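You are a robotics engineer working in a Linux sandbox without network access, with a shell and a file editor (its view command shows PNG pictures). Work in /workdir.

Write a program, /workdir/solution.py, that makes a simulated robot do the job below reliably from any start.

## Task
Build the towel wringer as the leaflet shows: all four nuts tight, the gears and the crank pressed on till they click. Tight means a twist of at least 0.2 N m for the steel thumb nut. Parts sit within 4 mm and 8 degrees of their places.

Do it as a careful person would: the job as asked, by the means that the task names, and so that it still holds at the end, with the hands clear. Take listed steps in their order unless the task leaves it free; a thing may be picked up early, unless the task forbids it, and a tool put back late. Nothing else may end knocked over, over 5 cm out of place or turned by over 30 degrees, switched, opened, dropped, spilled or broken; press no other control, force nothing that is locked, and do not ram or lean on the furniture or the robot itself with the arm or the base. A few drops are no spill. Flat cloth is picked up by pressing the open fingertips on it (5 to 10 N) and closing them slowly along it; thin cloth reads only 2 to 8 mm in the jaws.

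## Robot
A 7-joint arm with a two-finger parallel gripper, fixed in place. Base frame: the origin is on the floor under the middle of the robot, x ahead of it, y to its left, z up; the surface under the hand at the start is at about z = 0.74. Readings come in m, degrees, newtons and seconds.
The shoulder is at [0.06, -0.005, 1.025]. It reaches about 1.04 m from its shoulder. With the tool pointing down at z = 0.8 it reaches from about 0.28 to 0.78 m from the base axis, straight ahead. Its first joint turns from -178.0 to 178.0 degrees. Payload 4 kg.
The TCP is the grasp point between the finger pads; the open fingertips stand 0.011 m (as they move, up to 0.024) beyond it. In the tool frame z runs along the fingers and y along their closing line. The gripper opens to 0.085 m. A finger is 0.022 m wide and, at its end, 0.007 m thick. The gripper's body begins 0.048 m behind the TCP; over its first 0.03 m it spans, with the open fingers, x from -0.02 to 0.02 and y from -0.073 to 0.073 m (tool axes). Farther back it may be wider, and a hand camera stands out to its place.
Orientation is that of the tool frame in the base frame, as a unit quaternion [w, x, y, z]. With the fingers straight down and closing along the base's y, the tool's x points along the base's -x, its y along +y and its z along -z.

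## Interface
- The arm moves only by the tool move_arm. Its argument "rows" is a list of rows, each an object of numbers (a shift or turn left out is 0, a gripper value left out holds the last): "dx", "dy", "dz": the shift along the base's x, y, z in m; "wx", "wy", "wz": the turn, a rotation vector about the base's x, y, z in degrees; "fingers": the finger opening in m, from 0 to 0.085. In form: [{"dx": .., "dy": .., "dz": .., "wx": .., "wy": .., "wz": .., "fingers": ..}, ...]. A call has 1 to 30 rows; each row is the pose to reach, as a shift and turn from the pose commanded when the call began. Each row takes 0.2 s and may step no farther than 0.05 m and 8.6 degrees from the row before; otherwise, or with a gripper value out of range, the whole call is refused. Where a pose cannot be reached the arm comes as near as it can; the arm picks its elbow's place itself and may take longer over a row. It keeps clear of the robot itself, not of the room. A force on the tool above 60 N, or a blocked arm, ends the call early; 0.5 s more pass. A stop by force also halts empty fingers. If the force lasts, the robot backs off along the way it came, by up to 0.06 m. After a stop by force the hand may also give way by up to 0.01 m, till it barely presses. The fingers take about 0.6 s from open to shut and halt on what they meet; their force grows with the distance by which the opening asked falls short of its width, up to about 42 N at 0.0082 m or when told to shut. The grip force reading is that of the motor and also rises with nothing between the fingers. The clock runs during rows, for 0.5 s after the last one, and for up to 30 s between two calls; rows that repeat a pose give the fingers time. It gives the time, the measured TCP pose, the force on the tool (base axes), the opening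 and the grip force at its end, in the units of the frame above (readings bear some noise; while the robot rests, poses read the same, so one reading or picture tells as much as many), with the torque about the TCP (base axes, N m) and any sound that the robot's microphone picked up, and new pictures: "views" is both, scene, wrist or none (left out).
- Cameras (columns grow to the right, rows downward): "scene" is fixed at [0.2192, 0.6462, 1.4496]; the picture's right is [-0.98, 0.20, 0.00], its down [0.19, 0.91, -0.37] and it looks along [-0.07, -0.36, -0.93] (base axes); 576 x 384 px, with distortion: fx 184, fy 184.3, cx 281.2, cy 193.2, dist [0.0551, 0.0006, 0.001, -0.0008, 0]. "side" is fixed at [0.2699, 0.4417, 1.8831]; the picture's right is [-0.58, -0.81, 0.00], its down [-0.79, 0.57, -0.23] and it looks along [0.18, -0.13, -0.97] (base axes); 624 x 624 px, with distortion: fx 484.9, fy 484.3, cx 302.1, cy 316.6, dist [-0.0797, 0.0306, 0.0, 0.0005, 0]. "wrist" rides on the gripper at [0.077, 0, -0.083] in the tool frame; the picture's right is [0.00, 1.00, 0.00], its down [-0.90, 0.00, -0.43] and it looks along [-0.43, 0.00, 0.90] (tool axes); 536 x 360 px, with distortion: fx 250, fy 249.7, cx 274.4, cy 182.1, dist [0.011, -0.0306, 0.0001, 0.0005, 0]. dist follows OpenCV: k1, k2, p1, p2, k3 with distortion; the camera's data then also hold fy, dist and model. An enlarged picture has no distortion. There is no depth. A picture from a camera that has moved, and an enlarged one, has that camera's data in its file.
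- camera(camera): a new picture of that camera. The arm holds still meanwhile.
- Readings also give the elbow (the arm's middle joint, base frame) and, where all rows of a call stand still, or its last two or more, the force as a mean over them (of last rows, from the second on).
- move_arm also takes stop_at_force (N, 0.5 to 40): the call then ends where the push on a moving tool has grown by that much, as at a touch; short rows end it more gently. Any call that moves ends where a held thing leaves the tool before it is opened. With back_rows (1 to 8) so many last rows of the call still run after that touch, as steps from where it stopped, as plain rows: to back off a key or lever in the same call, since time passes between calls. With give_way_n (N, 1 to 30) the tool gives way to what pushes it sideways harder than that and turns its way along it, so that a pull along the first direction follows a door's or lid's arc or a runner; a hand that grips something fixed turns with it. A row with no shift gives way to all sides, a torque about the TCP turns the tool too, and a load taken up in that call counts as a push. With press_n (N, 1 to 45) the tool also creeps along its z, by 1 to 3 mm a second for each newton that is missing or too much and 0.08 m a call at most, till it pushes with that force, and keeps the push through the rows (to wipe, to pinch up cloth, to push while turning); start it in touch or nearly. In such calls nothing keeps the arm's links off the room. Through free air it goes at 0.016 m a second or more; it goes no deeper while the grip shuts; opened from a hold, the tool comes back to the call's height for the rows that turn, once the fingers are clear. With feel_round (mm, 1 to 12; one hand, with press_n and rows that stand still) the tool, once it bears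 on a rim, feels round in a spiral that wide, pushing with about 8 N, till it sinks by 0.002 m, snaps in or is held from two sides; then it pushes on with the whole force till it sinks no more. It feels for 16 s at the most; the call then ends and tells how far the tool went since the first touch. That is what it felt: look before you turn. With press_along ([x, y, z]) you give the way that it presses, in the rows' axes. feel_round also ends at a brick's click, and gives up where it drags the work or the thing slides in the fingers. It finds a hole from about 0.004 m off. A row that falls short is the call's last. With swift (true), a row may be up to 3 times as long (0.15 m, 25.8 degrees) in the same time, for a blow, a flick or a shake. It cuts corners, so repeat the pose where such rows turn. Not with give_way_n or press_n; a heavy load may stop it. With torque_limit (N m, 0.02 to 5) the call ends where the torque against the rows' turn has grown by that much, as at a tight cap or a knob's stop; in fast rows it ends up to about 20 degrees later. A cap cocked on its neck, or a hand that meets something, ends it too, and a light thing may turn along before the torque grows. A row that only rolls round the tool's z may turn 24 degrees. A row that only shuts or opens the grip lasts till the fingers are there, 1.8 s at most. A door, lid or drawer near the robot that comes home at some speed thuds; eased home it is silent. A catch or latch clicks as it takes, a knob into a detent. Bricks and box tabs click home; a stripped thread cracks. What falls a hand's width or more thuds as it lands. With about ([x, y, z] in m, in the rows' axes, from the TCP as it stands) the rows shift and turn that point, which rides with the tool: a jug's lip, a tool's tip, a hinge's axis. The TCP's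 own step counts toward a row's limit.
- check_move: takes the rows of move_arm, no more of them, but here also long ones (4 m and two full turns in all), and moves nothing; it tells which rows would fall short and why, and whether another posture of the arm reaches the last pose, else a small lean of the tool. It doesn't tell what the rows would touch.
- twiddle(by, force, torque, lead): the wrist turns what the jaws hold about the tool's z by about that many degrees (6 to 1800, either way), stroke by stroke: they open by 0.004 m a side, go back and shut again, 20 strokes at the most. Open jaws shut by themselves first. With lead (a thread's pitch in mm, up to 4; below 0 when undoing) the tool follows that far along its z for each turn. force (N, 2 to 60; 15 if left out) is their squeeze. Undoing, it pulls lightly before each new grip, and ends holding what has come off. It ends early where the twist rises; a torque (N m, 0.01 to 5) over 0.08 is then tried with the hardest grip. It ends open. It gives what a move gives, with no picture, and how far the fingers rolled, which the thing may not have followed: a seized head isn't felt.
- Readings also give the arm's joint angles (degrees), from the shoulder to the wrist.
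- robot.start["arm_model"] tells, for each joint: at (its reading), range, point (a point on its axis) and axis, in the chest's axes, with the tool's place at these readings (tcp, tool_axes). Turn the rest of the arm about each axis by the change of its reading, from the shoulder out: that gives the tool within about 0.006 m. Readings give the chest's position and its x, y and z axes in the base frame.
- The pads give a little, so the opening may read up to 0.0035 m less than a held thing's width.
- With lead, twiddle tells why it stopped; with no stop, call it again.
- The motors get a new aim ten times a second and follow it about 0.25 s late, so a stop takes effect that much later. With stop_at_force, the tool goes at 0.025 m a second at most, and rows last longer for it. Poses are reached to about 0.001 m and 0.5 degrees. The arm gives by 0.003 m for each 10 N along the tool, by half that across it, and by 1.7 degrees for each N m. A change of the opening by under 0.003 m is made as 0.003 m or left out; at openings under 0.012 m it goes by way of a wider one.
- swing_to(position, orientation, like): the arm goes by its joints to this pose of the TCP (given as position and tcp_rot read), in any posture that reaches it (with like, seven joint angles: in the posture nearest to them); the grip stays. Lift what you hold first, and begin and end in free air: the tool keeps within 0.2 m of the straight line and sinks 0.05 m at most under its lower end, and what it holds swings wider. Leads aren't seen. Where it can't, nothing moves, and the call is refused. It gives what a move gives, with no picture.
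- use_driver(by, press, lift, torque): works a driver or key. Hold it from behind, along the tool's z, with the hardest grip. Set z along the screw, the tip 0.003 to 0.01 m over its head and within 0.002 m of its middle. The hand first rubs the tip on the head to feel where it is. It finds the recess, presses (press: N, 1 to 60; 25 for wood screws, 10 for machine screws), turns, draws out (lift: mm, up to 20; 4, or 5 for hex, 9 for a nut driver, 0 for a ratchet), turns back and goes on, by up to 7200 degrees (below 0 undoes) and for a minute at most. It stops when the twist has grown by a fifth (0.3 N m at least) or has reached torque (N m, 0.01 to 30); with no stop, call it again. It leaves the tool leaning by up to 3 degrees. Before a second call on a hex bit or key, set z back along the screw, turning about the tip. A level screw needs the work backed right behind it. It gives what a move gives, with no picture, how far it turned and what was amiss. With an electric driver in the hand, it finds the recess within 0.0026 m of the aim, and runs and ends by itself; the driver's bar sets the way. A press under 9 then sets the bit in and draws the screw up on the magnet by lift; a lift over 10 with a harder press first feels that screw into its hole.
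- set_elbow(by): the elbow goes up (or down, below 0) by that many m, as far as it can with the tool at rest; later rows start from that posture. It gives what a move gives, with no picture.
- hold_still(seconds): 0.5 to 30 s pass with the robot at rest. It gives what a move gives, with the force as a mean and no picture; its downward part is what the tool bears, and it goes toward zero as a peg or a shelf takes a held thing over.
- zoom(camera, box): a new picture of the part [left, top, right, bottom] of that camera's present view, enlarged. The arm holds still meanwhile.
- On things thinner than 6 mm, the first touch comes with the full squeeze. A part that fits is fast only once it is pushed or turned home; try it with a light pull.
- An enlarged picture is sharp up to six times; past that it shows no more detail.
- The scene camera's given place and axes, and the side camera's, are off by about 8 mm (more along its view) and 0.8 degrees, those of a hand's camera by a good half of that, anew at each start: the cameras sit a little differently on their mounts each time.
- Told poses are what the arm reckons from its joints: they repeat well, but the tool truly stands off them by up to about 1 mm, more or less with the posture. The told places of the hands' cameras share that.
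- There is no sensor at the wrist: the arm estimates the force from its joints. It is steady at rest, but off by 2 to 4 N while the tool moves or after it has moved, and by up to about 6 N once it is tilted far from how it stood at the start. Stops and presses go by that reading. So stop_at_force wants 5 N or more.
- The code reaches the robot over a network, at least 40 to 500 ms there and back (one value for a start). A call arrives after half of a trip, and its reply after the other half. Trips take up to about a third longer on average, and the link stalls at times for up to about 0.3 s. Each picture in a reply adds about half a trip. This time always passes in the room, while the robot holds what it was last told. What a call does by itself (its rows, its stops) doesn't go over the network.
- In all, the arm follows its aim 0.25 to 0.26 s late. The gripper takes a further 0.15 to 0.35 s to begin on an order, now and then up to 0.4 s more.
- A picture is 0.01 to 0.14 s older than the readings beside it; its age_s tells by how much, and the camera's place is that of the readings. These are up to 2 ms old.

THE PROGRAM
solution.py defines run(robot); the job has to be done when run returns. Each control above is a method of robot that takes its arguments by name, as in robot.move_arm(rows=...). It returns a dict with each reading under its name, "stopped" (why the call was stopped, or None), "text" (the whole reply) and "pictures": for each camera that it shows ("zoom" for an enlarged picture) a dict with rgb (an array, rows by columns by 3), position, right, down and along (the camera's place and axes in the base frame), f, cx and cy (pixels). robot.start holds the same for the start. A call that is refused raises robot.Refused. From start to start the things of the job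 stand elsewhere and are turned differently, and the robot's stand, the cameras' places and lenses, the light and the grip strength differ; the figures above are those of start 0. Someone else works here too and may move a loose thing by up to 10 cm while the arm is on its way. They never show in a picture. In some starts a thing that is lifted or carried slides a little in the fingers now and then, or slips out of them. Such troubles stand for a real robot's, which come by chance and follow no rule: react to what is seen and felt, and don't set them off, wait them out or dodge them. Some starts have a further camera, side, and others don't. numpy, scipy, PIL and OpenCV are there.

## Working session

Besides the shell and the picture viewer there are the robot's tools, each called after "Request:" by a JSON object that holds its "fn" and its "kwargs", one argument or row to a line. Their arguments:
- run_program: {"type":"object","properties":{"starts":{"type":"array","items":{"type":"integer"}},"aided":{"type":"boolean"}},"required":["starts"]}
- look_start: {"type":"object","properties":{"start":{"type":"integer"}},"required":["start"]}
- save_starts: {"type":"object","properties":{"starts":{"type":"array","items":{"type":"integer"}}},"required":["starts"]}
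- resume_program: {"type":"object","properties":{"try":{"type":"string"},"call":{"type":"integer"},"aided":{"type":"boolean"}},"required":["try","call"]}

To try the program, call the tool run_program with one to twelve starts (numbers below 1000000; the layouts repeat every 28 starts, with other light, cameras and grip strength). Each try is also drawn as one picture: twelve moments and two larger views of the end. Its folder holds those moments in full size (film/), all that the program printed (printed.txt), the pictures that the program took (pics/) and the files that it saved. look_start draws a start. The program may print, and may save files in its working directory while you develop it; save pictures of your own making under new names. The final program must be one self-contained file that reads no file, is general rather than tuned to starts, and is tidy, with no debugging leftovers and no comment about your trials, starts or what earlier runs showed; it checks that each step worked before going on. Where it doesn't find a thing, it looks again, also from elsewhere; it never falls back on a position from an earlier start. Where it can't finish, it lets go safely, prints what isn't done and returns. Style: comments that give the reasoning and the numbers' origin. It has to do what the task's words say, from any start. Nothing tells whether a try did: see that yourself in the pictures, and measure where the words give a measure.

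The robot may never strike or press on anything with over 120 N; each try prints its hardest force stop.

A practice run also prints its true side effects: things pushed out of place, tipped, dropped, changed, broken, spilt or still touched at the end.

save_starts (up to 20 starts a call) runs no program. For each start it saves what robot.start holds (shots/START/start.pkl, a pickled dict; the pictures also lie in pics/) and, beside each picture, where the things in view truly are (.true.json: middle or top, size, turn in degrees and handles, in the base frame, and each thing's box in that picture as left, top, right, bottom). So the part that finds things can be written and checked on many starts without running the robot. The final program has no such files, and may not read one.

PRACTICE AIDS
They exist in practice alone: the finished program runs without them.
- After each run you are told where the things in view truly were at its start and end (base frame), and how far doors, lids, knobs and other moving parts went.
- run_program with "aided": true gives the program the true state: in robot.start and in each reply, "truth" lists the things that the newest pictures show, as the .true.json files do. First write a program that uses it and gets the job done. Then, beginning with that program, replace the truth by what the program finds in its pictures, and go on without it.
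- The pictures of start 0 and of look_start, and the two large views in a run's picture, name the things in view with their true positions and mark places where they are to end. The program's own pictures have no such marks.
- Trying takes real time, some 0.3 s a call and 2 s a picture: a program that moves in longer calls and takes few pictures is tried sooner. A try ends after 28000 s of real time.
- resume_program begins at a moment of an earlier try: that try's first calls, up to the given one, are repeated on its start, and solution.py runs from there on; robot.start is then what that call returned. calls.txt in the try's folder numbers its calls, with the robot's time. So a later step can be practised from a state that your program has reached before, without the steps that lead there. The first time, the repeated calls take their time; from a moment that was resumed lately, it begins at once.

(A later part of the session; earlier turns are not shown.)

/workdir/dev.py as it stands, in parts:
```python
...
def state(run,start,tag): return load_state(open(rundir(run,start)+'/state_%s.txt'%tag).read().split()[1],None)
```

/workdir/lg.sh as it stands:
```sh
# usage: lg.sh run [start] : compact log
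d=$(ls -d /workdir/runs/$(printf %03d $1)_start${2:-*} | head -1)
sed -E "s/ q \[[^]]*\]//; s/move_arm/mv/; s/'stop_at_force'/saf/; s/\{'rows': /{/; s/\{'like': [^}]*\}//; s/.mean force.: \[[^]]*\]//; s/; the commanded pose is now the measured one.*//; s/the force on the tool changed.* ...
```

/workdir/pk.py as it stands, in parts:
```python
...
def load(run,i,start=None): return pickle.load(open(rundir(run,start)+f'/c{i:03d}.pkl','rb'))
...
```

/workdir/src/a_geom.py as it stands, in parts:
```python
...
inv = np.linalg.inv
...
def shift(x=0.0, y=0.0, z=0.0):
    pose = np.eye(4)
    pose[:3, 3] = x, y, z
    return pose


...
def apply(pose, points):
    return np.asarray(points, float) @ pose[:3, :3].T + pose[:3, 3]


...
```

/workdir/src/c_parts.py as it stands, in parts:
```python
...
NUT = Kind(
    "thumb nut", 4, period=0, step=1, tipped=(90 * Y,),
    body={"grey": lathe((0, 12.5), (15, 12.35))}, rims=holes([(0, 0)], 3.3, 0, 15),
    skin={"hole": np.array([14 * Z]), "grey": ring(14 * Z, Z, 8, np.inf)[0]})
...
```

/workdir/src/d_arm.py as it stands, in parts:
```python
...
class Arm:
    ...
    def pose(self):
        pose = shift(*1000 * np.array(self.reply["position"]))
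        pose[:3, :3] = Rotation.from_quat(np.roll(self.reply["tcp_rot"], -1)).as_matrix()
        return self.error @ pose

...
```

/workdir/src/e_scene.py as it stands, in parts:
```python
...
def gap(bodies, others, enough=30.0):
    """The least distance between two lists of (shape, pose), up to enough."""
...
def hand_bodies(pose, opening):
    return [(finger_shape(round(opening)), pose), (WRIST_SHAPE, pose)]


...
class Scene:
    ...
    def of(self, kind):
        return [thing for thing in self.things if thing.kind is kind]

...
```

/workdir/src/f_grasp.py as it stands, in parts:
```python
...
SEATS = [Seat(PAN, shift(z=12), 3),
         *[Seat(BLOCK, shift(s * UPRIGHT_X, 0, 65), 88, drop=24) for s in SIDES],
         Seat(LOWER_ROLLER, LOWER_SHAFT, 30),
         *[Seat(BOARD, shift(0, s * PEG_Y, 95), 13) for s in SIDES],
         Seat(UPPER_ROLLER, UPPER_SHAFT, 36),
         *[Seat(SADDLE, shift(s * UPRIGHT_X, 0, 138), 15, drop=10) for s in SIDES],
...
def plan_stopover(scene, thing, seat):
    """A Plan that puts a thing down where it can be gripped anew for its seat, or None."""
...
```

```bash
cd /workdir && cat src/h_work.py; cat dev.py pk.py ed.py
```

```text
# ---------------------------------------------------------------------------------------------
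# Taking things and putting them down.
# ---------------------------------------------------------------------------------------------

TOUCH = 7       # N; the force reading is off by up to 4 N while the arm moves


class Handler(Scout):
    """Grips things, keeps track of how they sit in the fingers, and sets them on the table."""

    def __init__(self, robot):
        super().__init__(robot)
        self.grasp = self.pick = None       # how and where the held thing was taken
        self.gripped = None     # the pose in the fingers that the held thing is expected to keep

    def feel(self, way, step, force=TOUCH):
        """Shift the tool by way, step mm a row, or till it touches; gives the mm left to go."""
        arm = self.arm
        end, left = arm.aim[:3, 3] + way, norm(way)
        for _ in range(4):
            before, stopped = left, arm.move(shift(*left * unit(way)) @ arm.aim, step,
                                             stop_at_force=force)
            left = (end - arm.pose[:3, 3]) @ unit(way)
            # The reading's drift can stop it too; only a real touch does so twice in one place.
            if not stopped or before - left < 1 or left < 2:
                break
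            step = 1 if left < 10 else 2
        log("feel", way, "left %.1f" % left)
        return left

    def find_again(self, thing):
        """Look for a thing that is not where it was: nearby first, then all over the table."""
        bearing, radius = from_shoulder(thing.centre)
        self.scene.things.remove(thing)
        stands = self.look_from([(bearing + aside, np.clip(radius - 40, 400, 720))
                                 for aside in (12, -8)])
        self.search([thing.kind], stands, fallen=True)
        self.survey([thing.kind], fallen=True)

    def check_place(self, thing):
        thing.pose, support, _ = self.close_up(thing)
        if support < 0.9 * thing.kind.sure:
            self.find_again(thing)

    def take(self, plan):
        """Grip a thing as planned and lift it, looking at it till the fingers stand round it."""
        arm, thing, grasp, pick = self.arm, plan.thing, plan.grasp, plan.pick
        thing.pose = pick.pose
        log("take", thing.kind.name, "%.1f" % plan.cost, thing.centre, grasp.pose[:3, 3], grasp.pose[:3, 2], plan.pick.play, plan.place.drop)

        def still_there(within):
            if self.scene.screens(thing, thing.pose, arm.pose):
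                return
            pose, support, _ = self.close_up(thing)
            if support < 0.75 * thing.kind.sure or norm((pose - thing.pose)[:3, 3]) > within:
                self.ease(thing.pose @ pick.tool @ shift(z=-55))
                self.find_again(thing)
                raise Trouble("it was no longer where it had been seen")
            thing.pose = pose

        self.open_to(grasp.width + pick.play)
        self.travel(thing.pose @ pick.tool @ shift(z=-55))
        still_there(7)
        tool = thing.pose @ pick.tool
        self.ease(tool @ shift(z=-35))
        left = self.feel(35 * tool[:3, 2], 4)
        still_there(2.5 + thing.kind.shape.radius / 60)
        if left > 2.5:
            self.ease(tool @ shift(z=-55))
            raise Trouble("the fingers met something on their way to it")
        arm.grip(0)
        # The jaws centre it and square it up; along their faces it stays where it lay.
        off = apply(inv(arm.pose) @ thing.pose, grasp.point) - apply(inv(grasp.pose), grasp.point)
        self.held, self.grasp, self.pick = thing, grasp, pick
        self.hold = self.gripped = shift(*off * (1, 0, 1)) @ inv(grasp.pose)
        log("gripped", thing.kind.name, arm.opening, off)
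        self.check_grip()
        self.feel(8 * Z, 2, 20)
        above = self.above(arm.aim, arm.joints, arm.aim[2, 3] + 30, 1)
        self.ease(tool @ shift(z=-55) if above is None else tool_pose(above))
        self.measure_hold()

    def holding(self):
        return self.held and -5 < self.arm.opening - self.grasp.width < 3

    def check_grip(self):
        if not self.holding():
            raise Trouble(f"the fingers read {self.arm.opening:.0f} mm, not {self.grasp.width:.0f}")

    def measure_hold(self):
        """Look how the held thing sits in the fingers; gives the views, which show more besides."""
        self.check_grip()
        thing, shape, tool = self.held, self.held.kind.shape, self.arm.pose
        if shape.radius < 70:
            views = [self.picture(apply(tool @ self.hold, shape.centre), max(42, shape.radius + 5))]
        else:
            ends = apply(self.hold, np.outer(SIDES, 0.8 * shape.half * (shape.half > 70)))
            views = [self.picture(), self.picture(apply(tool, ends[np.argmax(ends[:, 0])]), 38)]
        self.past(views, thing)
        basis = tool @ shift(*apply(self.gripped, self.grasp.point))
        roll = 2 if thing.kind is BOARD else 0.3       # gripped aslant, a board may square itself up
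        loose = min(1, 35 / shape.radius)       # the jaws square up long things well
        # One camera tells depth poorly, so the depth at which the thing was gripped holds, unless
        # the picture is clearly better explained by its having slid.
        pose, support = fit(views, shape, tool @ self.gripped, 
                            (1.2 * loose, 0.4, 0.01, roll, 0.4, 0.5 * loose), (2, 1.2, 0.8, 0.6), basis)
        # A slide goes downward along the pads' faces, and may tilt it about the closing line.
        down = unit(-tool[2, :3] * (1, 0, 1))
        basis = basis @ from_axes(np.cross(Y, down), Y, down, 0 * Z)
        local, slides = inv(basis) @ tool @ self.gripped, []
        for far, tilt in itertools.product((0, 4, 9), (0, 4, -4, 10, -10, 20, -20)):
            slid, better = fit(views, shape, basis @ motion((0, 0, far, 0, tilt, 0)) @ local,
                               (0.3, 0.4, 3 if far else 0.01, roll, 4, 0.3), (4, 2.5, 1.5, 0.8), basis)
            change = inv(basis) @ slid @ inv(local)
            swung = np.radians(abs(rotvec_of(change)[1])) * shape.radius
            if change[2, 3] > -0.5 and max(change[2, 3], swung) > 2:
                slides.append((better, slid))
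        better, slid = max(slides, key=first, default=(0, pose))
        log("hold", *[x for p, s in ((pose, support), (slid, better)) for d in [inv(basis) @ p @ inv(tool @ self.gripped) @ basis] for x in (d[:3, 3].round(1), rotvec_of(d).round(1), "%.2f" % s)], "SLID" * int(better > support + (0.2 if thing.kind is SPRING else 0.08)))
        # The spring's slanting coils mimic a tilt, so it takes stronger evidence.
        if better > support + (0.2 if thing.kind is SPRING else 0.08):
            pose, support, self.gripped = slid, better, inv(tool) @ slid
        if support < FAINT:
            raise Trouble("it does not sit in the fingers as it should")
        self.hold, thing.pose = inv(tool) @ pose, pose
        return views

    def place_for(self, goal, seat=None):
        """The Station at goal for the thing as it now sits in the fingers, or None."""
        grasp = self.grasp._replace(pose=inv(self.gripped))
        reached = reaches(likes(self.held.kind, goal), grasp)
        return next(places_of(self.scene, self.held, grasp, reached, seat), (0, None))[1]

    def has_slid(self):
        change = self.gripped @ self.grasp.pose
        return norm(rotvec_of(change)) > 3 or norm(change[:3, 3]) > 4

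    def let_go(self, play):
        self.arm.grip(max(self.grasp.width, self.arm.opening) + play)
        self.held.pose, self.held = self.arm.pose @ self.hold, None

    def put_down(self, place=None):
        """Set the held thing down: at a planned place, else where it lay or where there is room."""
        thing, corners = self.held, self.held.kind.shape.corners
        if place is None or self.has_slid():
            goals = itertools.chain([(place or self.pick).pose],
                                    stopovers(self.scene, thing, thing.kind.rests))
            place = next(filter(None, map(self.place_for, goals)), None)
        # If the hand can't level it, it goes back the way it came, and its old place levels it.
        place = place._replace(tool=inv(self.hold)) if place else self.pick
        tool = place.pose @ place.tool
        sag = max(0, apply(place.pose, corners)[:, 2].min() - apply(tool @ self.hold, corners)[:, 2].min())
        self.travel(shift(z=30 + sag) @ tool)
        self.ease(shift(z=10 + sag) @ tool)
        self.feel(-(10.5 + sag) * Z, 1.5, TOUCH if sag < 1 else BUMP)
        self.let_go(place.play)
        self.ease(shift(z=40) @ self.arm.aim)
        thing.pose = place.pose
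        self.check_place(thing)
from pk import *
import time
for f in sorted(glob.glob('/workdir/src/*.py')): exec(compile(open(f).read(),f,'exec'))
np.set_printoptions(precision=2,suppress=True,linewidth=200)
def tool(c):
    T=shift(*c['p']*1000);T[:3,:3]=c['R'];return T
def draw(v,items,sc=1,col=(255,0,255),im=None):
    if im is None: im=cv2.resize(gam(v.rgb),None,fx=sc,fy=sc,interpolation=cv2.INTER_CUBIC)
    for sh,T in items:
        P,px,_=v.trace(sh,T)
        for p in px[v.sees(P)]:
            x,y=np.round((p+.5)*sc-.5).astype(int);im[y,x]=col
            if sc>1: im[y,x+1]=col
    return im
exec(open('/workdir/devhead.py').read().replace("open('log.txt','w')","sys.stdout"))
def state(run,start,tag): return load_state(open(rundir(run,start)+'/state_%s.txt'%tag).read().split()[1],None)
import sys,glob,pickle,os,numpy as np,cv2
def rundir(run,start=None): return sorted(glob.glob(f'/workdir/runs/{int(run):03d}_start'+('*' if start is None else str(start))))[0]
def load(run,i,start=None): return pickle.load(open(rundir(run,start)+f'/c{i:03d}.pkl','rb'))
def sheet(ims,cols,out='m.jpg',sc=1,labels=None):
    if os.path.exists(out):os.remove(out)
    h=max(i.shape[0] for i in ims);w=max(i.shape[1] for i in ims);L=[]
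    for k,i in enumerate(ims):
        m=np.zeros((h,w,3),'u1');m[:i.shape[0],:i.shape[1]]=i
        if sc!=1:m=cv2.resize(m,None,fx=sc,fy=sc,interpolation=cv2.INTER_AREA if sc<1 else cv2.INTER_CUBIC)
        if labels is not None:cv2.putText(m,str(labels[k]),(3,14),0,.5,(255,255,0),1)
        L.append(m)
    L+=[L[0]*0]*(-len(L)%cols)
    cv2.imwrite(out,np.vstack([np.hstack(L[i:i+cols]) for i in range(0,len(L),cols)])[...,::-1],[1,93])
def gam(i,g=.7): return (255*(i/255)**g).astype('u1')
def pics(run,start):
    d=rundir(run,start);M=pickle.load(open(d+'/meta.pkl','rb'))
    F=sorted([f for f in glob.glob(d+'/pics/*.png') if ('wrist' in f or 'zoom' in f)],key=lambda f:int(os.path.basename(f).split('_')[0]))[-len(M):]
    class P(dict):
        def __missing__(s,k):
            if k!='rgb':raise KeyError(k)
            return cv2.imread(s['file'])[...,::-1].copy()
    return [P(m,file=f) for m,f in zip(M,F)]
def sub(f,*pairs):
    p='/workdir/src/'+f if not f.startswith('/') else f
    import glob
    p=glob.glob(p+'*')[0];s=open(p).read()
    for a,b in zip(pairs[::2],pairs[1::2]):
        if isinstance(a,tuple):
            i=s.index(a[0]);j=s.index(a[1],i) if a[1] else len(s);s=s[:i]+b+s[j:]
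        else:
            assert s.count(a)==1,(s.count(a),a);s=s.replace(a,b)
    open(p,'w').write(s)
```

```bash
cd /workdir && cat src/i_build.py
```

```text
# ---------------------------------------------------------------------------------------------
# Building the wringer.
# ---------------------------------------------------------------------------------------------

PITCH = 1.0     # mm; the studs are M6
TIGHT = 0.3     # N m: the 0.2 that is asked for, and the 0.1 by which the torque reading wavers
STROKE = 264    # degrees of one turning stroke, well inside the last joint's range


class Fitter(Handler):
    """Builds the parts in, checking each by eye, by feel and by ear."""

    def __init__(self, robot):
        super().__init__(robot)
        self.filled = {}        # the part that has been put into each seat

    def measure_frame(self, views, near):
        """Refine the frame's pose, above all near a point; tells whether it seems to be there."""
        frame = self.scene.frame
        self.past(views, frame)

        def fitted(way):
            pose, support = fit(views, FRAME.shape, frame.pose @ shift(*way),
                                (1.2, 1.2, 0.4, 0.001, 0.001, 0.15), (3, 2, 1.2, 0.7), shift(*near))
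            return shift(z=frame.pose[2, 3]) @ levelled(pose), support - 0.08 * any(way)

        pose, support = fitted(0 * X)
        if support < PLAIN - 0.05:
            pose, support = max(map(fitted, 3 * np.array([0 * X, X, -X, Y, -Y])), key=itemgetter(1))
        shown = sum(len(match.points) for match in matches_of(views, FRAME.shape, pose, 1))
        log("frame", *[x for d in [shift(*-near) @ pose @ inv(frame.pose) @ shift(*near)] for x in (d[:2, 3], rotvec_of(d)[2:])], "%.2f" % support, shown)
        # The arm's own error is about 1 mm; more than that is believed of a clear view only.
        if support > PLAIN - 0.03 or support > 0.44 and norm(apply(pose @ inv(frame.pose), near) - near) < 1:
            self.scene.move(frame, pose)
        return shown < 30 or support > FRAME.sure

    def find_frame_again(self):
        scene, frame, before = self.scene, self.scene.frame, self.scene.frame.pose
        bearing, radius = from_shoulder(frame.centre)
        places = [(bearing + aside, radius) for aside in (14, -14)]
        views = [view for _, view in self.look_from(places)]

        def fitted(guess):
            scene.move(frame, guess)
            return fit(self.past(views, frame, self.held), FRAME.shape, guess, ON_TABLE, (6, 4, 2, 1.5))

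        guesses = [pose for view in views for _, pose in scan(view, FRAME, shift(z=scene.table))]
        best = max((fitted(max(likes(FRAME, guess), key=lambda like: like[:, 0] @ before[:, 0]))
                    for guess in [before] + guesses), key=itemgetter(1))
        # Its many parallel edges can hold a fit a few mm beside the truth, so each fit is tried
        # again from round about.
        for step in 2 * [*np.eye(6)[[0, 1, 5]], *-np.eye(6)[[0, 1, 5]]]:
            if best[1] < PLAIN:
                best = max(best, fitted(best[0] @ motion(step * (8, 8, 0, 0, 0, 4))), key=itemgetter(1))
        pose, support = best
        log("frame again", (pose - before)[:3, 3], rotvec_of(pose @ inv(before)), support)
        scene.move(frame, pose if support > FRAME.sure else before)
        if support <= FRAME.sure:
            raise Trouble("the frame is not to be seen")
        views = [self.picture(apply(pose, (s * UPRIGHT_X, 0, 120)), 95)
                 for place in places[::-1] if self.look_from([place]) for s in SIDES]
        pose, support = fit(self.past(views, frame, self.held), FRAME.shape, pose,
                            (2, 2, 0.4, 0.001, 0.001, 1), (4, 3, 2, 1.2, 0.8))
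        log("frame fine", (pose - frame.pose)[:3, 3], rotvec_of(pose @ inv(frame.pose)), support)
        scene.move(frame, shift(z=before[2, 3]) @ levelled(pose))

    def slide_frame(self, way):
        """Grip the frame, slide it through the given poses and look where it has come to stand."""
        arm, frame = self.arm, self.scene.frame
        steps = [pose @ inv(way[0]) for pose in way]
        grip = inv(frame.pose) @ way[0] @ frame_grip(way)
        self.open_to(WIDE_OPEN)
        self.travel(frame.pose @ grip @ shift(z=-60))
        for _ in range(2):
            if not self.measure_frame([self.picture()], arm.pose[:3, 3]):
                return self.find_frame_again()
            self.ease(frame.pose @ grip @ shift(z=-15))
        if self.feel(-15 * Z, 2) > 1.5:
            raise Trouble("the fingers met something on their way to the frame")
        arm.grip(0)
        if abs(arm.opening - FRAME_GRASP.width) < 3:
            tools = [step @ arm.aim for step in steps]
            arm.follow([pose for start, end in zip(tools, tools[1:])
                        for pose in between(start, end, 2, 0.6)])       # faster, it slips from the grip
            self.scene.move(frame, shift(z=frame.pose[2, 3]) @ levelled(arm.pose @ inv(grip)))
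        arm.grip(WIDE_OPEN)
        self.ease(arm.aim @ shift(z=-70))
        self.find_frame_again()

    def set_frame_handy(self):
        """Settle which end gets the gears; where neither can be worked at, slide the frame."""
        scene, frame = self.scene, self.scene.frame
        for _ in range(10):
            for spare, pose in itertools.product((40, 20, 0), likes(FRAME, frame.pose)):
                if handy(scene, pose, spare):
                    return scene.move(frame, pose)      # what is in by now is alike end for end
            way, blocking = plan_slide(scene)
            log("slide", (way[-1] - way[0])[:3, 3], rotvec_of(way[-1] @ inv(way[0])), [t.kind.name for t in blocking])
            if blocking:
                self.clear_away(blocking[0], [(BUILT, pose) for pose in way[::2]])
            else:
                self.slide_frame(way)
        raise Trouble("the frame could not be brought within reach")

    def clear_away(self, thing, taken):
        """Put a thing somewhere else than where the bodies taken are going to be."""
        crowded = copy.copy(self.scene)
        crowded.fixtures = crowded.fixtures + taken
        for pose in stopovers(crowded, thing, thing.kind.laid[::-1]):
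            plan = plan_move(self.scene, thing, thing.pose, pose)
            if plan:
                self.take(plan)
                return self.put_down(plan.place)
        raise Trouble(f"a {thing.kind.name} is in the frame's way")

    def draw_near(self, boards):
        """Hook a board by its far edge and draw it to the near end of its rack; tells if it did."""
        arm, scene = self.arm, self.scene
        board = min(boards, key=lambda board: from_shoulder(board.centre)[1])
        board.pose = max(likes(BOARD, board.pose), key=lambda like: like[:3, 1] @ (board.centre - SHOULDER))
        pull = max([-apply(inv(board.pose), pose[:3, 3])[1]
                    for shape, pose in scene.fixtures if shape is FIXTURES[BOARD]], default=0)
        for lean, along in itertools.product(range(25, 56, 5), (0, 25, -25)) if pull > 15 else ():
            # The fingertips' lower edges go 6 mm below its top, their sides 5 mm beyond its edge.
            hook = (shift(along, 27 + 6 * np.tan(np.radians(lean)), 2) @ turn(lean * X)
                    @ from_axes(Y, X, -Z, 0 * Z) @ shift(11, 0, -fingertip(WIDE_OPEN)))
            way = [shift(0, -back, up) @ hook for back, up in ((0, 40), (0, 0), (pull + 5, 0))]
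            joints = best_posture(board.pose @ way[0])
            self.open_to(WIDE_OPEN)
            if follows(joints, board.pose @ way) and joints[3] > 20 and self.passable(board.pose @ way[:2], 1):
                log("draw", lean, along, pull)
                self.travel(board.pose @ way[0])
                board.pose = self.close_up(board)[0]
                self.ease(board.pose @ shift(z=-25) @ way[0])
                if self.feel(-15 * Z, 2) < 2.5:
                    self.feel(-(pull + 5) * board.pose[:3, 1], 4, BUMP)
                    board.pose = board.pose @ shift(y=5 + apply(inv(board.pose), arm.pose[:3, 3])[1] - hook[1, 3])
                self.ease(shift(*10 * board.pose[:3, 1] + 40 * Z) @ arm.aim)
                self.check_place(board)
                return True
        return False

    def fetch(self, seat):
        """Get a part for a seat into the fingers, by way of the table if need be: its Station."""
        scene, kind = self.scene, seat.kind
        goal = scene.frame.pose @ seat.pose
        for _ in range(4):
            if all(thing.built_in is not None for thing in scene.of(kind)):
                self.survey([kind], fallen=True)
            loose = [thing for thing in scene.of(kind) if thing.built_in is None]
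            if not loose:
                raise Trouble("it is nowhere to be seen")
            plans = [plan_move(scene, thing, thing.pose, goal, seat) for thing in loose]
            plan = min(filter(None, plans), key=first, default=None)
            # A board that the jaws reach only aslant is better drawn nearer, where there is room.
            if kind is BOARD and (not plan or abs(plan.grasp.pose[2, 1]) > 0.1) and self.draw_near(loose):
                continue
            if plan:
                self.take(plan)
                return plan.place
            plan = next(filter(None, (plan_stopover(scene, thing, seat) for thing in loose)), None)
            if not plan:
                self.find_again(loose[0])       # it may lie otherwise than was thought
                break
            log("stopover", plan.place.pose[:3, 3])
            self.take(plan)
            self.put_down(plan.place)
        raise Trouble("the hand can't get a fitting grip on it")

    def height(self, seat, pose):
        """How far out of its seat a part at this pose is."""
        return (inv(self.scene.frame.pose) @ pose - seat.pose)[:3, 3] @ seat.out

    def line_up(self, seat, place):
        """Bring the held part before its seat, judging both in the same pictures: its Station."""
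        frame = self.scene.frame
        home = inv(frame.pose) @ place.pose

        def tool_at(before):
            return frame.pose @ shift(*(seat.entry + before) * seat.out) @ home @ inv(self.hold)

        # A nut hides its stud, so it is held beside it for the looks.
        aside = shift(-24 * (seat.kind is NUT))
        looks, sought = [12, 5], False
        while looks:
            if self.has_slid():
                place = self.place_for(frame.pose @ seat.pose, seat)
                if not place:
                    raise Trouble("it has slid too far in the fingers")
                home = inv(frame.pose) @ place.pose
            change = inv(self.arm.aim) @ tool_at(12)
            if norm(change[:3, 3]) > 30 or norm(rotvec_of(change)) > 10:
                self.travel(tool_at(30))
            self.ease(tool_at(looks.pop(0)) @ aside)
            near = apply(frame.pose @ home, seat.kind.shape.centre)
            if not self.measure_frame(self.measure_hold(), near) and not sought:
                self.find_frame_again()
                looks, sought = [12, 5], True
        self.ease(tool_at(3))
        return place

    def slide_in(self, seat, end):
        """Push the held part along its way till it is end mm from home; tells if it got there."""
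        arm, out = self.arm, self.scene.frame.pose[:3, :3] @ seat.out

        def height():
            return self.height(seat, arm.pose @ self.hold)

        for _ in range(3):
            # Slowly where it may catch, faster in between, and slowly again at the end.
            for mark, step in ((seat.entry - 6, 1), (end + 5, 3), (end, 1)):
                if end <= mark < height() - 0.5 and self.feel((mark - height()) * out, step) > 2.5:
                    break
            log("slid to %.1f of %.1f" % (height(), end))
            if height() < end + 3.5:
                return True
            early = height() - seat.entry
            if early > 1.2:
                # It stands out of the fingers farther than was thought, which also misled the eye.
                self.hold = self.gripped = shift(*-early * out @ arm.pose[:3, :3]) @ self.gripped
                return False
            before = height()
            arm.follow([arm.aim] * 3, press_n=8, feel_round=3, press_along=(-out).tolist())
            log("FELT to %.1f" % height())
            if height() > before - 1.5:
                break
        return False

    def press_on(self, out):
        """Press harder and harder till it clicks; from about 30 N on, the frame would slide."""
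        for force in (10, 14, 18, 22, 27):
            self.arm.follow([self.arm.aim] * 10, press_n=force, press_along=(-out).tolist())
            if "snap" in self.arm.heard or "click" in self.arm.heard:
                return True
        return False

    def insert(self, seat, place):
        """Put the held part into its seat and let go of it."""
        arm, thing, frame = self.arm, self.held, self.scene.frame
        for _ in range(3):
            try:
                place = self.line_up(seat, place)
            except Trouble:
                beside = np.cross((inv(frame.pose) @ arm.pose @ self.hold - seat.pose)[:3, 3], seat.out)
                if self.holding() or norm(beside) > 4:
                    raise
                break       # it slipped out right before its seat, and may have fallen in
            out, arm.heard = frame.pose[:3, :3] @ seat.out, ""
            # A part that is not dropped is aimed a little past its place, so that it is felt to bear.
            there = self.slide_in(seat, place.drop or seat.thread - 1.5)
            height = self.height(seat, arm.pose @ self.hold)
            if seat.kind in (GEAR, CRANK):
                there = height < 8 and self.press_on(out)
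            elif height < seat.entry - 40:
                there = True        # so deep in its guides, it settles best once it is let go
            if there:
                break
            self.check_grip()
            self.feel((seat.entry + 12 - height) * out, 3, 20)
        else:
            raise Trouble("it does not go in")
        self.let_go(place.play)
        thing.built_in = min(likes(seat.kind, seat.pose),
                             key=lambda like: norm(rotvec_of(inv(frame.pose @ like) @ thing.pose)))
        thing.pose, self.filled[seat] = frame.pose @ thing.built_in, thing
        if not seat.thread:
            self.ease(shift(*45 * out) @ arm.aim)

    def unseat(self, seat, pose=None):
        """Count a seat's part as loose again: at a pose, or wherever it is found."""
        thing = self.filled.pop(seat)
        thing.built_in = None
        if pose is None:
            self.find_again(thing)
        else:
            thing.pose = pose
        raise Trouble("it is not in its place")

    def screw_down(self, seat, nut):
        """Run a nut down its stud in long strokes, then try it with the torque."""
        arm, frame = self.arm, self.scene.frame
        upright = turn(from_shoulder(nut.centre)[0] * Z) @ FINGERS_DOWN
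        opening, left = GRASPS[NUT][0].width + 9, seat.thread

        def tool_at(roll):
            # The fingertips end 3.5 mm above the nut's foot, which keeps them off the bridge.
            foot = apply(frame.pose @ seat.pose, left * Z)[2]
            return shift(*nut.pose[:2, 3], foot + 3.5 + fingertip(24)) @ upright @ turn(roll * Z)

        def roll(by, opening, **options):
            return arm.follow([arm.aim @ turn(angle * Z) for angle in
                               (*np.linspace(0, by, int(abs(by) / 22.1) + 2), by)], opening, **options)

        def go_to(angle):
            self.freely(roll(angle - rotvec_of(inv(upright) @ arm.aim)[2], opening))
            self.ease(tool_at(angle))

        def measure():
            # Two looks from opposite sides give its axis and its height.
            nut.pose, views = frame.pose @ seat.pose @ shift(z=left), []
            for angle in (90, -90):
                self.freely(roll(angle - rotvec_of(inv(upright) @ arm.aim)[2], opening))
                views.append(self.picture(nut.centre, 25))
            nut.pose, support = fit(self.past(views, nut), NUT.shape, nut.pose,
                                    (1.5, 1.5, 3, 0.1, 0.1, 0.1), (4, 3, 2, 1.2, 0.8))
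            log("nut at", (inv(frame.pose @ seat.pose) @ nut.pose)[:3, 3], support)
            if support < 0.75 * NUT.sure or norm((inv(frame.pose @ seat.pose) @ nut.pose)[:2, 3]) > 3:
                self.unseat(seat)
            return self.height(seat, nut.pose)

        if norm((tool_at(0) - arm.aim)[:3, 3]) > 15:
            self.open_to(opening)
            self.travel(tool_at(0))
        left = measure()
        for _ in range(4):
            for _ in range(int(max(left + 0.3, 0) / PITCH * 360 / STROKE) + 1):
                left = max(0, left - PITCH * STROKE / 360)
                go_to(-STROKE / 2)
                if roll(STROKE, 0, torque_limit=1.5 * TIGHT) and left < 1.5:
                    break
            go_to(-90)
            tight = arm.call("twiddle", by=360, torque=TIGHT, lead=PITCH)
            go_to(90)
            left = measure()
            if tight and left < 1.5:
                return self.ease(shift(z=30) @ arm.aim)
        raise Trouble("it does not get tight")

    def inspect(self, seat, thing):
        """Make sure that a part sits in its place, from up to three sides where it shows well."""
        arm, frame, shape = self.arm, self.scene.frame, thing.kind.shape

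        def merit(pose, joints):
            self.lens.pose, self.lens.hand = pose @ CAMERA, hand_bodies(pose, arm.opening)[:1]
            seen = self.past([self.lens], thing)[0].sees(self.lens.trace(thing.kind.rough, thing.pose)[0])
            return min(seen.mean(), 0.6) - np.abs(joints - arm.joints).max() / 600

        options = [(merit(arm.aim, arm.joints) + 0.1, arm.aim)]
        for side, slope, roll in itertools.product(range(0, 360, 30), (40, 60, 80), (0, 60, -60)):
            way = (frame.pose @ turn(side * Z) @ turn(-slope * Y))[:3, 0]
            pose = looking(thing.centre + (235 + shape.radius / 2) * way, thing.centre, roll)
            if posture(pose) is not None:
                options.append((merit(pose, posture(pose)), pose))
        views, home = [], thing.pose
        for _, stand in sorted(options, key=first, reverse=True):
            sight = thing.centre - apply(stand, CAMERA[:3, 3])
            if len(views) == 3 or any(angle_between(sight, thing.centre - view.eye) < 25 for view in views):
                continue
            if stand is not arm.aim:
                if not self.passable([stand], 20):
                    continue
                self.travel(stand)
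            pose, support, (view,) = self.close_up(thing, (), (1, 1, 2, 1, 1, 1), (3, 2, 1.2, 0.8, 0.8))
            # The task allows 4 mm and 8 degrees.
            if (support > thing.kind.sure and norm((pose - home)[:3, 3]) < 3.8
                    and norm(rotvec_of(pose @ inv(home))) < 6):
                return
            views.append(view)
        # It may have stuck somewhere on its way in.
        out = frame.pose[:3, :3] @ seat.out
        # A long part may also hang by one end, with the other one down.
        guesses = [shift(*height * out) @ turn(side * np.degrees(height / 90) * frame.pose[:3, 1],
                                               thing.centre) @ home
                   for height in range(0, seat.entry + 4, 3)
                   for side in (0, *SIDES * (shape.radius > 100 and 0 < height < 20))]
        pose, support = max((fit(views, shape, guess, (2, 2, 3, 4, 4, 4), (4, 3, 2, 1.2))
                             for guess in guesses), key=itemgetter(1))
        log("NOT SEATED", (pose - home)[:3, 3], rotvec_of(pose @ inv(home)), support)
        self.unseat(seat, pose if support > thing.kind.sure else None)

    def build_in(self, seat):
        if seat not in self.filled:
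            self.insert(seat, self.fetch(seat))
        (self.screw_down if seat.thread else self.inspect)(seat, self.filled[seat])

    def recover(self):
        """After a trouble: have the fingers empty, and know where the part is that they held."""
        thing = self.held
        if thing:
            self.arm.grip(0)
            if self.holding():
                return self.put_down()
            self.let_go(8)
            self.find_again(thing)

    def persist(self, step, *arguments):
        """Do a step, starting it afresh after a trouble."""
        for left in range(5, -1, -1):
            try:
                self.recover()
                return step(*arguments)
            except Trouble as trouble:
                log("TROUBLE", trouble)
                if not left:
                    raise

    def look_round(self):
        scene = self.scene
        if not scene.frame:
            self.find_frame()
        self.survey()
        scene.fence()
        log("missing", [kind.name for kind in self.missing()])

    def stand_clear(self):
        self.travel(self.overview(from_shoulder(self.arm.pose[:3, 3])[0], 450))


def run(robot):
    fitter = Fitter(robot)
    steps = [(f"fitting the {seat.kind.name}", fitter.build_in, seat) for seat in SEATS]
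    # The pan goes in before the frame is slid, since it lies where the frame may have to go.
    steps[:1] = [("finding the kit", fitter.look_round), steps[0],
                 ("setting the frame within reach", fitter.set_frame_handy)]
    try:
        while steps:
            fitter.persist(*steps[0][1:])
            steps.pop(0)
        print("The wringer is built.")
    except Trouble as trouble:
        print(f"Gave up on {steps[0][0]}: {trouble}.")
        print("Not done: " + ", ".join(step[0] for step in steps) + ".")
    try:
        fitter.persist(fitter.stand_clear)
    except Trouble as trouble:
        print(f"The hand could not be brought clear: {trouble}.")
```

```bash
cd /workdir && W=190 sh lg.sh 34 86 | awk '/checkpoint s14/{f=1} f' | head -40; ls runs/034_start86 runs/034_start86/* | head -40
```

```text
== checkpoint s14 call 620 real 2291
stopover [617.26 248.11 740.19]
take thumb nut 1.8 [425.24 630.26 747.69] [ 0. -5.41 27.7 ] [ 0. 0.26 -0.97] 14.0 0
 #621 mv {1} t 1429.5 [214.4 623.7 985.7] F [0.7, -2.6, -0.8] w 40.0 0.0 {}
route 1 249.9999999999999
 #622 mv {2} t 1430.7 [214.4 623.5 990.2] F [0.1, -2.4, -1.6] w 40.0 0.0 
 #623 swing_to t 1434.7 [418.6 611.6 990.1] F [-1.1, -1.5, 0.3] w 40.0 0.0 
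 #624 mv {13, saf: 15} t 1442.2 [419.1 611.4 821.1] F [0.2, -0.5, 0.5] w 40.0 0.0 
 #625 zoom pic 178
close_up thumb nut [425.12 630.75 740.19] [-0.12 0.49 -0. ] [ 0. 0. -0.] 0.62 0.97
 #626 mv {3, saf: 15} t 1443.9 [421.1 617.4 801.6] F [0.2, -2.2, 0.2] w 40.0 0.1 
 #627 mv {10, saf: 7} t 1446.4 [423. 624.7 776. ] F [-0.3, -1.6, 0.6] w 40.0 0.0 stopped in row 9: touch
 #628 mv {10, saf: 7} t 1448.1 [422.7 624.3 775.6] F [0.2, -1.5, 1.4] w 40.0 0.0 stopped in row 6: touch
feel [ 3.1 8.51 -33.81] left 7.9
 #629 zoom pic 179
close_up thumb nut [425.38 630.66 740.19] [ 0.26 -0.08 -0. ] [-0. -0. 0.] 0.70 0.00
 #630 mv {5, saf: 15} t 1450.9 [418.8 612.2 821.1] F [0.3, -1.7, -1.8] w 40.0 0.0 
TROUBLE the fingers met something on their way to it
stopover [617.26 248.11 740.19]
take thumb nut 1.8 [425.38 630.66 747.69] [ 0. -5.41 27.7 ] [ 0. 0.26 -0.97] 14.0 0
 #631 mv {2, saf: 15} t 1465.0 [418.8 612.2 820.9] F [-0.7, -0.9, -1.4] w 40.0 0.1 
 #632 zoom pic 180
close_up thumb nut [425.49 630.67 740.19] [ 0.11 0.01 -0. ] [-0. 0. 0.] 0.61 0.97
 #633 mv {3, saf: 15} t 1466.8 [420.4 616.6 801.4] F [0.7, -3.9, 0.3] w 40.0 0.0 
 #634 mv {10, saf: 7} t 1469.2 [423.6 623.8 776.6] F [-0.4, -1.7, 1.2] w 40.0 0.1 stopped in row 9: touch
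 #635 mv {10, saf: 7} t 1471.1 [423.9 624. 776.6] F [-1.1, -1.0, 1.8] w 40.0 0.1 stopped in row 7: touch
feel [ 3.1 8.51 -33.81] left 8.8
 #636 zoom pic 181
close_up thumb nut [425.2 630.58 740.19] [-0.29 -0.1 -0. ] [-0. 0. 0.] 0.72 0.00
 #637 mv {5, saf: 15} t 1473.9 [418.8 611.4 820.6] F [-0.3, -1.1, -1.0] w 40.0 0.1 
TROUBLE the fingers met something on their way to it
stopover [617.26 248.11 740.19]
take thumb nut 1.8 [425.2 630.58 747.69] [ 0. -5.41 27.7 ] [ 0. 0.26 -0.97] 14.0 0
 #638 mv {2, saf: 15} t 1489.4 [418.8 611.4 820.4] F [-0.2, -1.0, -1.0] w 40.0 0.0 
 #639 zoom pic 182
close_up thumb nut [425.31 630.87 740.19] [ 0.11 0.3 -0. ] [-0. 0. -0.] 0.60 0.96
 #640 mv {3, saf: 15} t 1491.2 [420.9 616.9 801.5] F [0.8, -1.7, 0.6] w 40.0 0.0 
 #641 mv {10, saf: 7} t 1493.6 [423. 624. 776.6] F [-0.2, -2.2, -1.6] w 40.0 0.1 stopped in row 9: touch
 #642 mv {10, saf: 7} t 1495.2 [423.5 623.6 776.4] F [0.5, -1.5, -1.1] w 40.0 0.0 stopped in row 5: touch
feel [ 3.1 8.51 -33.81] left 8.7
runs/034_start86/calls.txt
runs/034_start86/film.png
runs/034_start86/log.txt
runs/034_start86/meta.pkl
runs/034_start86/printed.txt
runs/034_start86/solution.py
runs/034_start86/state_handy.txt
runs/034_start86/state_s0.txt
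runs/034_start86/state_s1.txt
runs/034_start86/state_s10.txt
runs/034_start86/state_s11.txt
runs/034_start86/state_s12.txt
runs/034_start86/state_s13.txt
runs/034_start86/state_s14.txt
runs/034_start86/state_s2.txt
runs/034_start86/state_s3.txt
runs/034_start86/state_s4.txt
runs/034_start86/state_s5.txt
runs/034_start86/state_s6.txt
runs/034_start86/state_s7.txt
runs/034_start86/state_s8.txt
runs/034_start86/state_s9.txt
runs/034_start86/state_survey.txt

runs/034_start86:
calls.txt
film.png
log.txt
meta.pkl
printed.txt
solution.py
state_handy.txt
state_s0.txt
state_s1.txt
state_s10.txt
state_s11.txt
state_s12.txt
state_s13.txt
state_s14.txt
state_s2.txt
```

```bash
cd /workdir && cat > t.py <<'E'
exec(open('dev.py').read())
w=state(34,86,'s14');sc=w.scene
nut=[t for t in sc.of(NUT) if t.built_in is None][0]
print(nut.pose, sc.frame.pose, apply(inv(sc.frame.pose),nut.centre))
plan=plan_stopover(sc,nut,SEATS[15])
tool_=plan.pick.pose@plan.pick.tool
print(plan.cost,plan.pick.play,tool_, inv(sc.frame.pose)@tool_)
for back in (0,4,8,12):
  T=tool_@shift(z=-back)
  for nm,(sh,P) in zip(('fing','wrist'),hand_bodies(T,plan.grasp.width+plan.pick.play)):
    for t in sc.things:
        g=gap([(sh,P)],[(t.kind.shape,t.pose)])
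        if g<15: print(back,nm,t.kind.name,round(g,1))
E
python t.py
```

```text
[[  1.     0.     0.   425.24]
 [ -0.     1.     0.   630.26]
 [ -0.    -0.     1.   740.19]
 [  0.     0.     0.     1.  ]] [[  0.83   0.56   0.   281.11]
 [ -0.56   0.83   0.   544.15]
 [  0.     0.     1.   740.19]
 [  0.     0.     0.     1.  ]] [ 70.68 152.29   7.5 ]
1.82442239738096 14.0 [[  0.33   0.94   0.09 423.39]
 [  0.91  -0.34   0.24 625.17]
 [  0.26  -0.    -0.97 767.89]
 [  0.     0.     0.     1.  ]] [[ -0.24   0.97  -0.06  72.01]
 [  0.94   0.25   0.25 147.05]
 [  0.26  -0.    -0.97  27.7 ]
 [  0.     0.     0.     1.  ]]
0 fing feed board 2.9
0 fing thumb nut 7.5
0 wrist frame 5.5
0 wrist feed board 1.5
0 wrist thumb nut 14.6
4 fing feed board 2.9
4 fing thumb nut 7.5
4 wrist frame 6.0
4 wrist feed board 4.8
4 wrist thumb nut 14.6
8 fing feed board 2.7
8 fing thumb nut 7.6
8 wrist frame 7.5
8 wrist feed board 8.6
8 wrist thumb nut 14.6
12 fing feed board 2.3
12 fing thumb nut 7.7
12 wrist frame 10.9
12 wrist feed board 12.2
12 wrist thumb nut 14.6
```

```bash
cd /workdir && W=170 sh lg.sh 34 92 | sed -n '975,1050p' | grep -v '^ #.*\(swing_to\|zoom\|camera\)' | head -60; python - <<'E'
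import pickle
M=pickle.load(open('/workdir/runs/034_start92/meta.pkl','rb'))
for m in M:
    if m['call']>600 and m['call']<680 and m['truth']:
        t=m['truth']
        print(m['call'],[(k) for k in (t if isinstance(t,list) else t.items()) if 'nut' in str(k)][:4] if m['call'] in range(616,640) else '')
        if m['call']>625:break
E
```

```text
 #614 mv {4, saf: 15} t 1511.3 [ 330.4 -124.1 806.5] F [0.1, 0.3, -1.1] w 25.9 38.1 
hold [0.2 0. 0. ] [0.1 0.4 0. ] 0.67 [-0.1 0.1 -0. ] [ 0. -26.2 0. ] 0.38 
route 1 219.9999999999999
 #616 mv {9} t 1513.7 [ 343.6 -129.8 897.6] F [-1.4, 1.0, 1.0] w 0.0 28.3 stopped in row 5: the held thing left the tool
TROUBLE a move through free air ended early (stopped in row 5: the held thing left the tool
 #617 mv {1} t 1514.6 [ 343.6 -129.8 897.7] F [-0.3, 1.4, 0.7] w 0.0 29.0 {}
 #618 mv {1} t 1515.9 [ 343.6 -129.8 897.7] F [-0.3, 1.4, 0.6] w 33.9 0.1 {}
route 1 157.69682512243082
 #620 mv {1} t 1520.3 [ 512.3 -101.4 1086.2] F [-1.9, 0.0, -0.2] w 85.1 0.0 {}
 #622 mv {7} t 1522.7 [ 450.3 -250.5 1085.2] F [-1.1, 1.3, 0.9] w 85.1 0.2 
candidate thumb nut 0.53 [ 348.73 -103.68 747.64]
close_up thumb nut [ 349.6 -105.8 740.14] [ 0.86 -2.12 0. ] [0. 0. 0.] 0.43 0.60
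 #625 mv {7} t 1526.6 [ 512.2 -101.4 1085.7] F [1.0, 1.7, 1.6] w 85.1 0.0 
close_up thumb nut [ 349.64 -105.99 740.14] [ 0.04 -0.18 -0. ] [0. 0. 0.] 0.39 0.00
lie [0.42 0.41 0.4 0.39 0.39 0.39 0.39 0.39] 0.3418098707481518 [ -1. 0. 0. 752.64]
candidate thumb nut 0.53 [ 348.68 -103.71 747.64]
close_up thumb nut [ 348.84 -103.63 740.14] [ 0.16 0.07 -0. ] [-0. 0. -0.] 0.46 0.99
 #628 mv {7} t 1531.2 [ 450.2 -251. 1085.6] F [0.2, 1.5, -0.4] w 85.1 0.0 
close_up thumb nut [ 348.79 -103.65 740.14] [-0.05 -0.02 -0. ] [-0. 0. 0.] 0.40 0.99
lie [0.4 0.4 0.4 0.4 0.4 0.4 0.39 0.39] 0.3450437923844416 [ -0. 0. 1. 740.14]
candidate thumb nut 0.31 [ 363.43 -108.78 747.64]
close_up thumb nut [ 363.66 -108.4 740.14] [0.23 0.38 0. ] [0. 0. 0.] 0.17 0.99
candidate thumb nut 0.21 [ 258.27 -199.32 752.64]
close_up thumb nut [ 255.83 -207.36 752.64] [ 0.9 -1.32 0. ] [-0. 0. 5.05] 0.53 0.00
 #632 mv {7} t 1536.1 [ 511.9 -101. 1086. ] F [-1.2, -1.0, 1.0] w 85.1 0.1 
close_up thumb nut [ 254.92 -207.01 752.64] [-0.91 0.35 0. ] [-0. 0. -0.02] 0.31 0.00
lie [0.31 0.31 0.26 0.16 0.15 0.15 0.15 0.15] 0.2594906080144068 [ -1. 0. -0. 752.64]
candidate thumb nut 0.15 [ 342.11 -124.88 752.64]
close_up thumb nut [ 341.15 -128.52 752.64] [ 4.83 1.13 -0. ] [-0. 0. 12.03] 0.21 0.99
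candidate thumb nut 0.52 [455.18 183.01 787.16]
close_up thumb nut [446.79 179.05 788.69] [-1.15 -2. 1.56] [ 0.51 -1.81 4.14] 0.39 0.82
 #636 mv {7} t 1542.6 [ 450.2 -250.5 1085.5] F [1.6, 1.2, 2.1] w 85.1 0.3 
close_up thumb nut [447.08 178.23 789.78] [ 0.28 -0.81 1.09] [-0.06 0.17 -0.01] 0.40 0.83
lie [0.35] 0.346591870009804 [ -1. -0. 0.03 789.78]
candidate thumb nut 0.41 [401.03 16.13 766.14]
 #638 mv {7} t 1545.9 [ 512. -101.2 1086.1] F [-0.1, 1.6, 0.8] w 85.1 0.1 
close_up thumb nut [393.3 16.05 768.26] [-0.46 1.04 0.66] [-0.64 -0.33 -3.34] 0.38 0.94
 #640 mv {7} t 1548.4 [ 450.6 -250.8 1085.2] F [0.1, 0.8, -1.1] w 85.1 0.0 
close_up thumb nut [393.46 15.79 768.85] [ 0.16 -0.25 0.59] [ 0.13 -0.47 0.47] 0.38 0.94
lie [0.37 0.36 0.35 0.34 0.33 0.33 0.33 0.33] 0.3257318616458083 [ -1. -0. 0. 752.64]
candidate thumb nut 0.38 [398.48 25.78 764.03]
 #642 mv {7} t 1551.9 [ 512.4 -101. 1086.6] F [-0.6, 1.1, 1.4] w 85.1 0.1 
close_up thumb nut [392.51 20.35 763.51] [-0.81 -0.04 -1.2 ] [-1.85 2.13 2.25] 0.31 0.99
 #644 mv {7} t 1554.3 [ 450. -250.6 1085.3] F [-0.7, 0.8, 0.8] w 85.1 0.1 
close_up thumb nut [392.17 20.69 762.49] [-0.33 0.34 -1.02] [ 0.16 -0.11 0.13] 0.32 0.99
lie [0.35 0.35 0.34 0.34 0.33 0.31 0.31 0.31] 0.2656796765119516 [ -1. -0. -0. 752.64]
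candidate thumb nut 0.25 [ 437.72 -127.8 767.67]
close_up thumb nut [ 429.97 -126.61 766.89] [-0.26 1.44 -0.97] [ 0.09 -1.44 0.94] 0.25 0.00
 #647 mv {7} t 1558.5 [ 511.9 -101.2 1086.2] F [-0.4, -0.5, -0.8] w 85.1 0.1 
close_up thumb nut [ 429.53 -126.04 767.04] [-0.44 0.57 0.16] [ 0.02 -0.21 -2.41] 0.28 0.66
lie [0.28 0.27 0.27 0.26 0.25 0.25 0.24 0.24] 0.23290940178721148 [ -1. -0. -0. 752.64]
candidate thumb nut 0.21 [453.92 176.42 773.97]
close_up thumb nut [447.48 176.89 776.43] [0.7 2.49 1.4 ] [ -2.32 2.56 -10.55] 0.49 0.97
 #650 mv {7} t 1562.7 [ 450.3 -250.6 1085.4] F [-1.0, 0.7, 1.8] w 85.1 0.0 
601 
603 
608 
611 
615 
```

```bash
cd /workdir && python - <<'E'
import pickle
M=pickle.load(open('/workdir/runs/034_start92/meta.pkl','rb'))
for m in M:
    if 600<m['call']<632 and m['truth']:
        print(m['call'],m['name'],str(m['truth'])[:330])
E
cat runs/034_start92/printed.txt | head -20; grep -n '^61[5-9]\|^62[0-9]' runs/034_start92/calls.txt | head -5; grep -c REFUSED runs/034_start92/log.txt; grep -n 'candidate thumb' runs/034_start92/log.txt | awk '{print $6,$7,$8,$9}' | cut -c1-12 | sort | uniq -c | sort -rn | head -5
```

```text
601 zoom [{'name': 'wringer frame', 'centre': [0.583, 0.232, 0.841], 'size': [0.25, 0.17, 0.202], 'yaw': -90.0, 'tilt': 0, 'foot_top_z': [0.74, 0.942]}, {'name': 'drip pan', 'centre': [0.583, 0.233, 0.763], 'size': [0.16, 0.055, 0.022], 'yaw': -90.0, 'tilt': 0, 'foot_top_z': [0.752, 0.774]}, {'name': 'bearing block', 'centre': [0.583, 0.
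603 zoom [{'name': 'wringer frame', 'centre': [0.583, 0.232, 0.841], 'size': [0.25, 0.17, 0.202], 'yaw': -90.0, 'tilt': 0, 'foot_top_z': [0.74, 0.942]}, {'name': 'drip pan', 'centre': [0.583, 0.233, 0.763], 'size': [0.16, 0.055, 0.022], 'yaw': -90.0, 'tilt': 0, 'foot_top_z': [0.752, 0.774]}, {'name': 'bearing block', 'centre': [0.583, 0.
608 zoom [{'name': 'wringer frame', 'centre': [0.583, 0.232, 0.841], 'size': [0.25, 0.17, 0.202], 'yaw': -90.0, 'tilt': 0, 'foot_top_z': [0.74, 0.942]}, {'name': 'drip pan', 'centre': [0.583, 0.233, 0.763], 'size': [0.16, 0.055, 0.022], 'yaw': -90.0, 'tilt': 0, 'foot_top_z': [0.752, 0.774]}, {'name': 'bearing block', 'centre': [0.583, 0.
611 zoom [{'name': 'wringer frame', 'centre': [0.583, 0.232, 0.841], 'size': [0.25, 0.17, 0.202], 'yaw': -90.0, 'tilt': 0, 'foot_top_z': [0.74, 0.942]}, {'name': 'drip pan', 'centre': [0.583, 0.233, 0.763], 'size': [0.16, 0.055, 0.022], 'yaw': -90.0, 'tilt': 0, 'foot_top_z': [0.752, 0.774]}, {'name': 'bearing block', 'centre': [0.583, 0.
615 zoom [{'name': 'wringer frame', 'centre': [0.583, 0.232, 0.841], 'size': [0.25, 0.17, 0.202], 'yaw': -90.0, 'tilt': 0, 'foot_top_z': [0.74, 0.942]}, {'name': 'drip pan', 'centre': [0.583, 0.233, 0.763], 'size': [0.16, 0.055, 0.022], 'yaw': -90.0, 'tilt': 0, 'foot_top_z': [0.752, 0.774]}, {'name': 'bearing block', 'centre': [0.583, 0.
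615:615 1511.5 s zoom
616:616 1513.7 s move_arm
617:617 1514.6 s move_arm
618:618 1515.9 s move_arm
619:619 1518.6 s swing_to
0
      3 348.15 -103.
      3 348.06 -103.
      2 348.41 -103.
      2 348.37 -103.
      2 348.19 -103.
```

```bash
cd /workdir && W=170 sh lg.sh 34 94 | awk '/left the tool/{f=1} f' | grep -v '^ #.*\(swing_to\|zoom\|camera\| mv\)' | head -40; cat runs/034_start94/calls.txt | tail -3
```

```text
TROUBLE a move through free air ended early (stopped in row 5: the held thing left the tool
route 1 144.2036188217346
candidate feed board 0.55 [654.59 511.59 744.03]
close_up feed board [654.16 511.36 740.03] [-0.43 -0.22 -0. ] [-0. 0. -0.05] 0.54 1.00
close_up feed board [654.1 511.34 740.03] [-0.05 -0.02 -0. ] [ 0. -0. -0.01] 0.47 0.98
lie [0.47 0.47 0.42 0.09 0.09 0.09 0.09 0.08] 0.4158928575891277 [ -0. 0. 1. 740.03]
candidate feed board 0.55 [654.56 511.61 744.03]
close_up feed board [653.88 511.8 740.03] [-0.68 0.2 0. ] [ 0. -0. -0.08] 0.39 0.97
close_up feed board [654.17 511.21 740.03] [ 0.29 -0.59 -0. ] [ 0. -0. 0.01] 0.46 0.98
lie [0.46 0.46 0.41 0.09 0.09 0.09 0.09 0.08] 0.41451702629619713 [ 0. -0. 1. 740.03]
candidate feed board 0.52 [650.41 508.19 762.03]
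close_up feed board [652.56 508.53 758.03] [2.15 0.34 0. ] [-0. -0. 0.01] 0.36 0.96
close_up feed board [649.83 507.94 758.03] [-2.73 -0.59 0. ] [ 0. -0. -0.22] 0.41 0.94
lie [0.36 0.03 0.03] 0.3626309199028305 [ -0. -0. 1. 758.03]
candidate feed board 0.51 [650.45 507.97 762.03]
close_up feed board [650.08 508.42 758.03] [-0.37 0.45 0. ] [ 0. -0. -0.23] 0.52 0.99
close_up feed board [649.88 508.04 758.03] [-0.21 -0.38 0. ] [ 0. -0. -0.01] 0.41 0.95
lie [0.36] 0.36166817203842494 [ 0. -0. 1. 758.03]
candidate feed board 0.26 [671.13 502.23 744.03]
close_up feed board [670.67 504.37 740.03] [-0.46 2.14 -0. ] [-0. -0. 0.34] 0.17 0.89
candidate feed board 0.25 [703.97 498.99 744.03]
close_up feed board [703.44 498.47 740.03] [-0.53 -0.51 0. ] [ 0. -0. -0.11] 0.17 0.96
candidate feed board 0.24 [681.15 501.31 744.03]
close_up feed board [680.77 501.57 740.03] [-0.38 0.26 0. ] [ 0. -0. 0.4] 0.15 0.88
candidate feed board 0.23 [696.69 500.09 744.03]
close_up feed board [696.86 501.36 740.03] [ 0.17 1.26 -0. ] [-0. 0. -0.27] 0.17 0.92
candidate feed board 0.23 [710.19 514.29 744.03]
close_up feed board [711.2 514.47 740.03] [ 1. 0.18 -0. ] [-0. -0. -0.48] 0.13 0.84
candidate feed board 0.22 [694.6 530.65 744.03]
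close_up feed board [694.58 531.55 740.03] [-0.02 0.9 0. ] [-0. 0. -0.99] 0.20 0.81
candidate feed board 0.21 [679.32 508.21 762.03]
close_up feed board [679.56 507.47 758.03] [ 0.24 -0.74 0. ] [ 0. -0. 0.63] 0.17 0.85
candidate feed board 0.26 [698.72 502.68 767.21]
close_up feed board [699.94 502.27 762.85] [ 1.09 -0.56 -0.37] [-0.81 -3.21 -0.32] 0.19 0.97
candidate feed board 0.25 [694.31 507.3 771.48]
close_up feed board [693.9 507.25 767.64] [-0.34 0.02 0.16] [1.55 0.51 0.13] 0.14 0.96
candidate feed board 0.24 [686.6 507.65 757.14]
close_up feed board [686.26 508.88 752.3 ] [-0.44 1.11 -0.83] [1.89 1.65 0.42] 0.17 0.86
candidate feed board 0.22 [668.42 510.74 765.91]
close_up feed board [668.1 508.56 762.13] [-0.15 -2.37 0.22] [-1.48 2.67 0.04] 0.16 0.79
365 912.2 s zoom
366 915.0 s move_arm
367 915.3 s zoom
```

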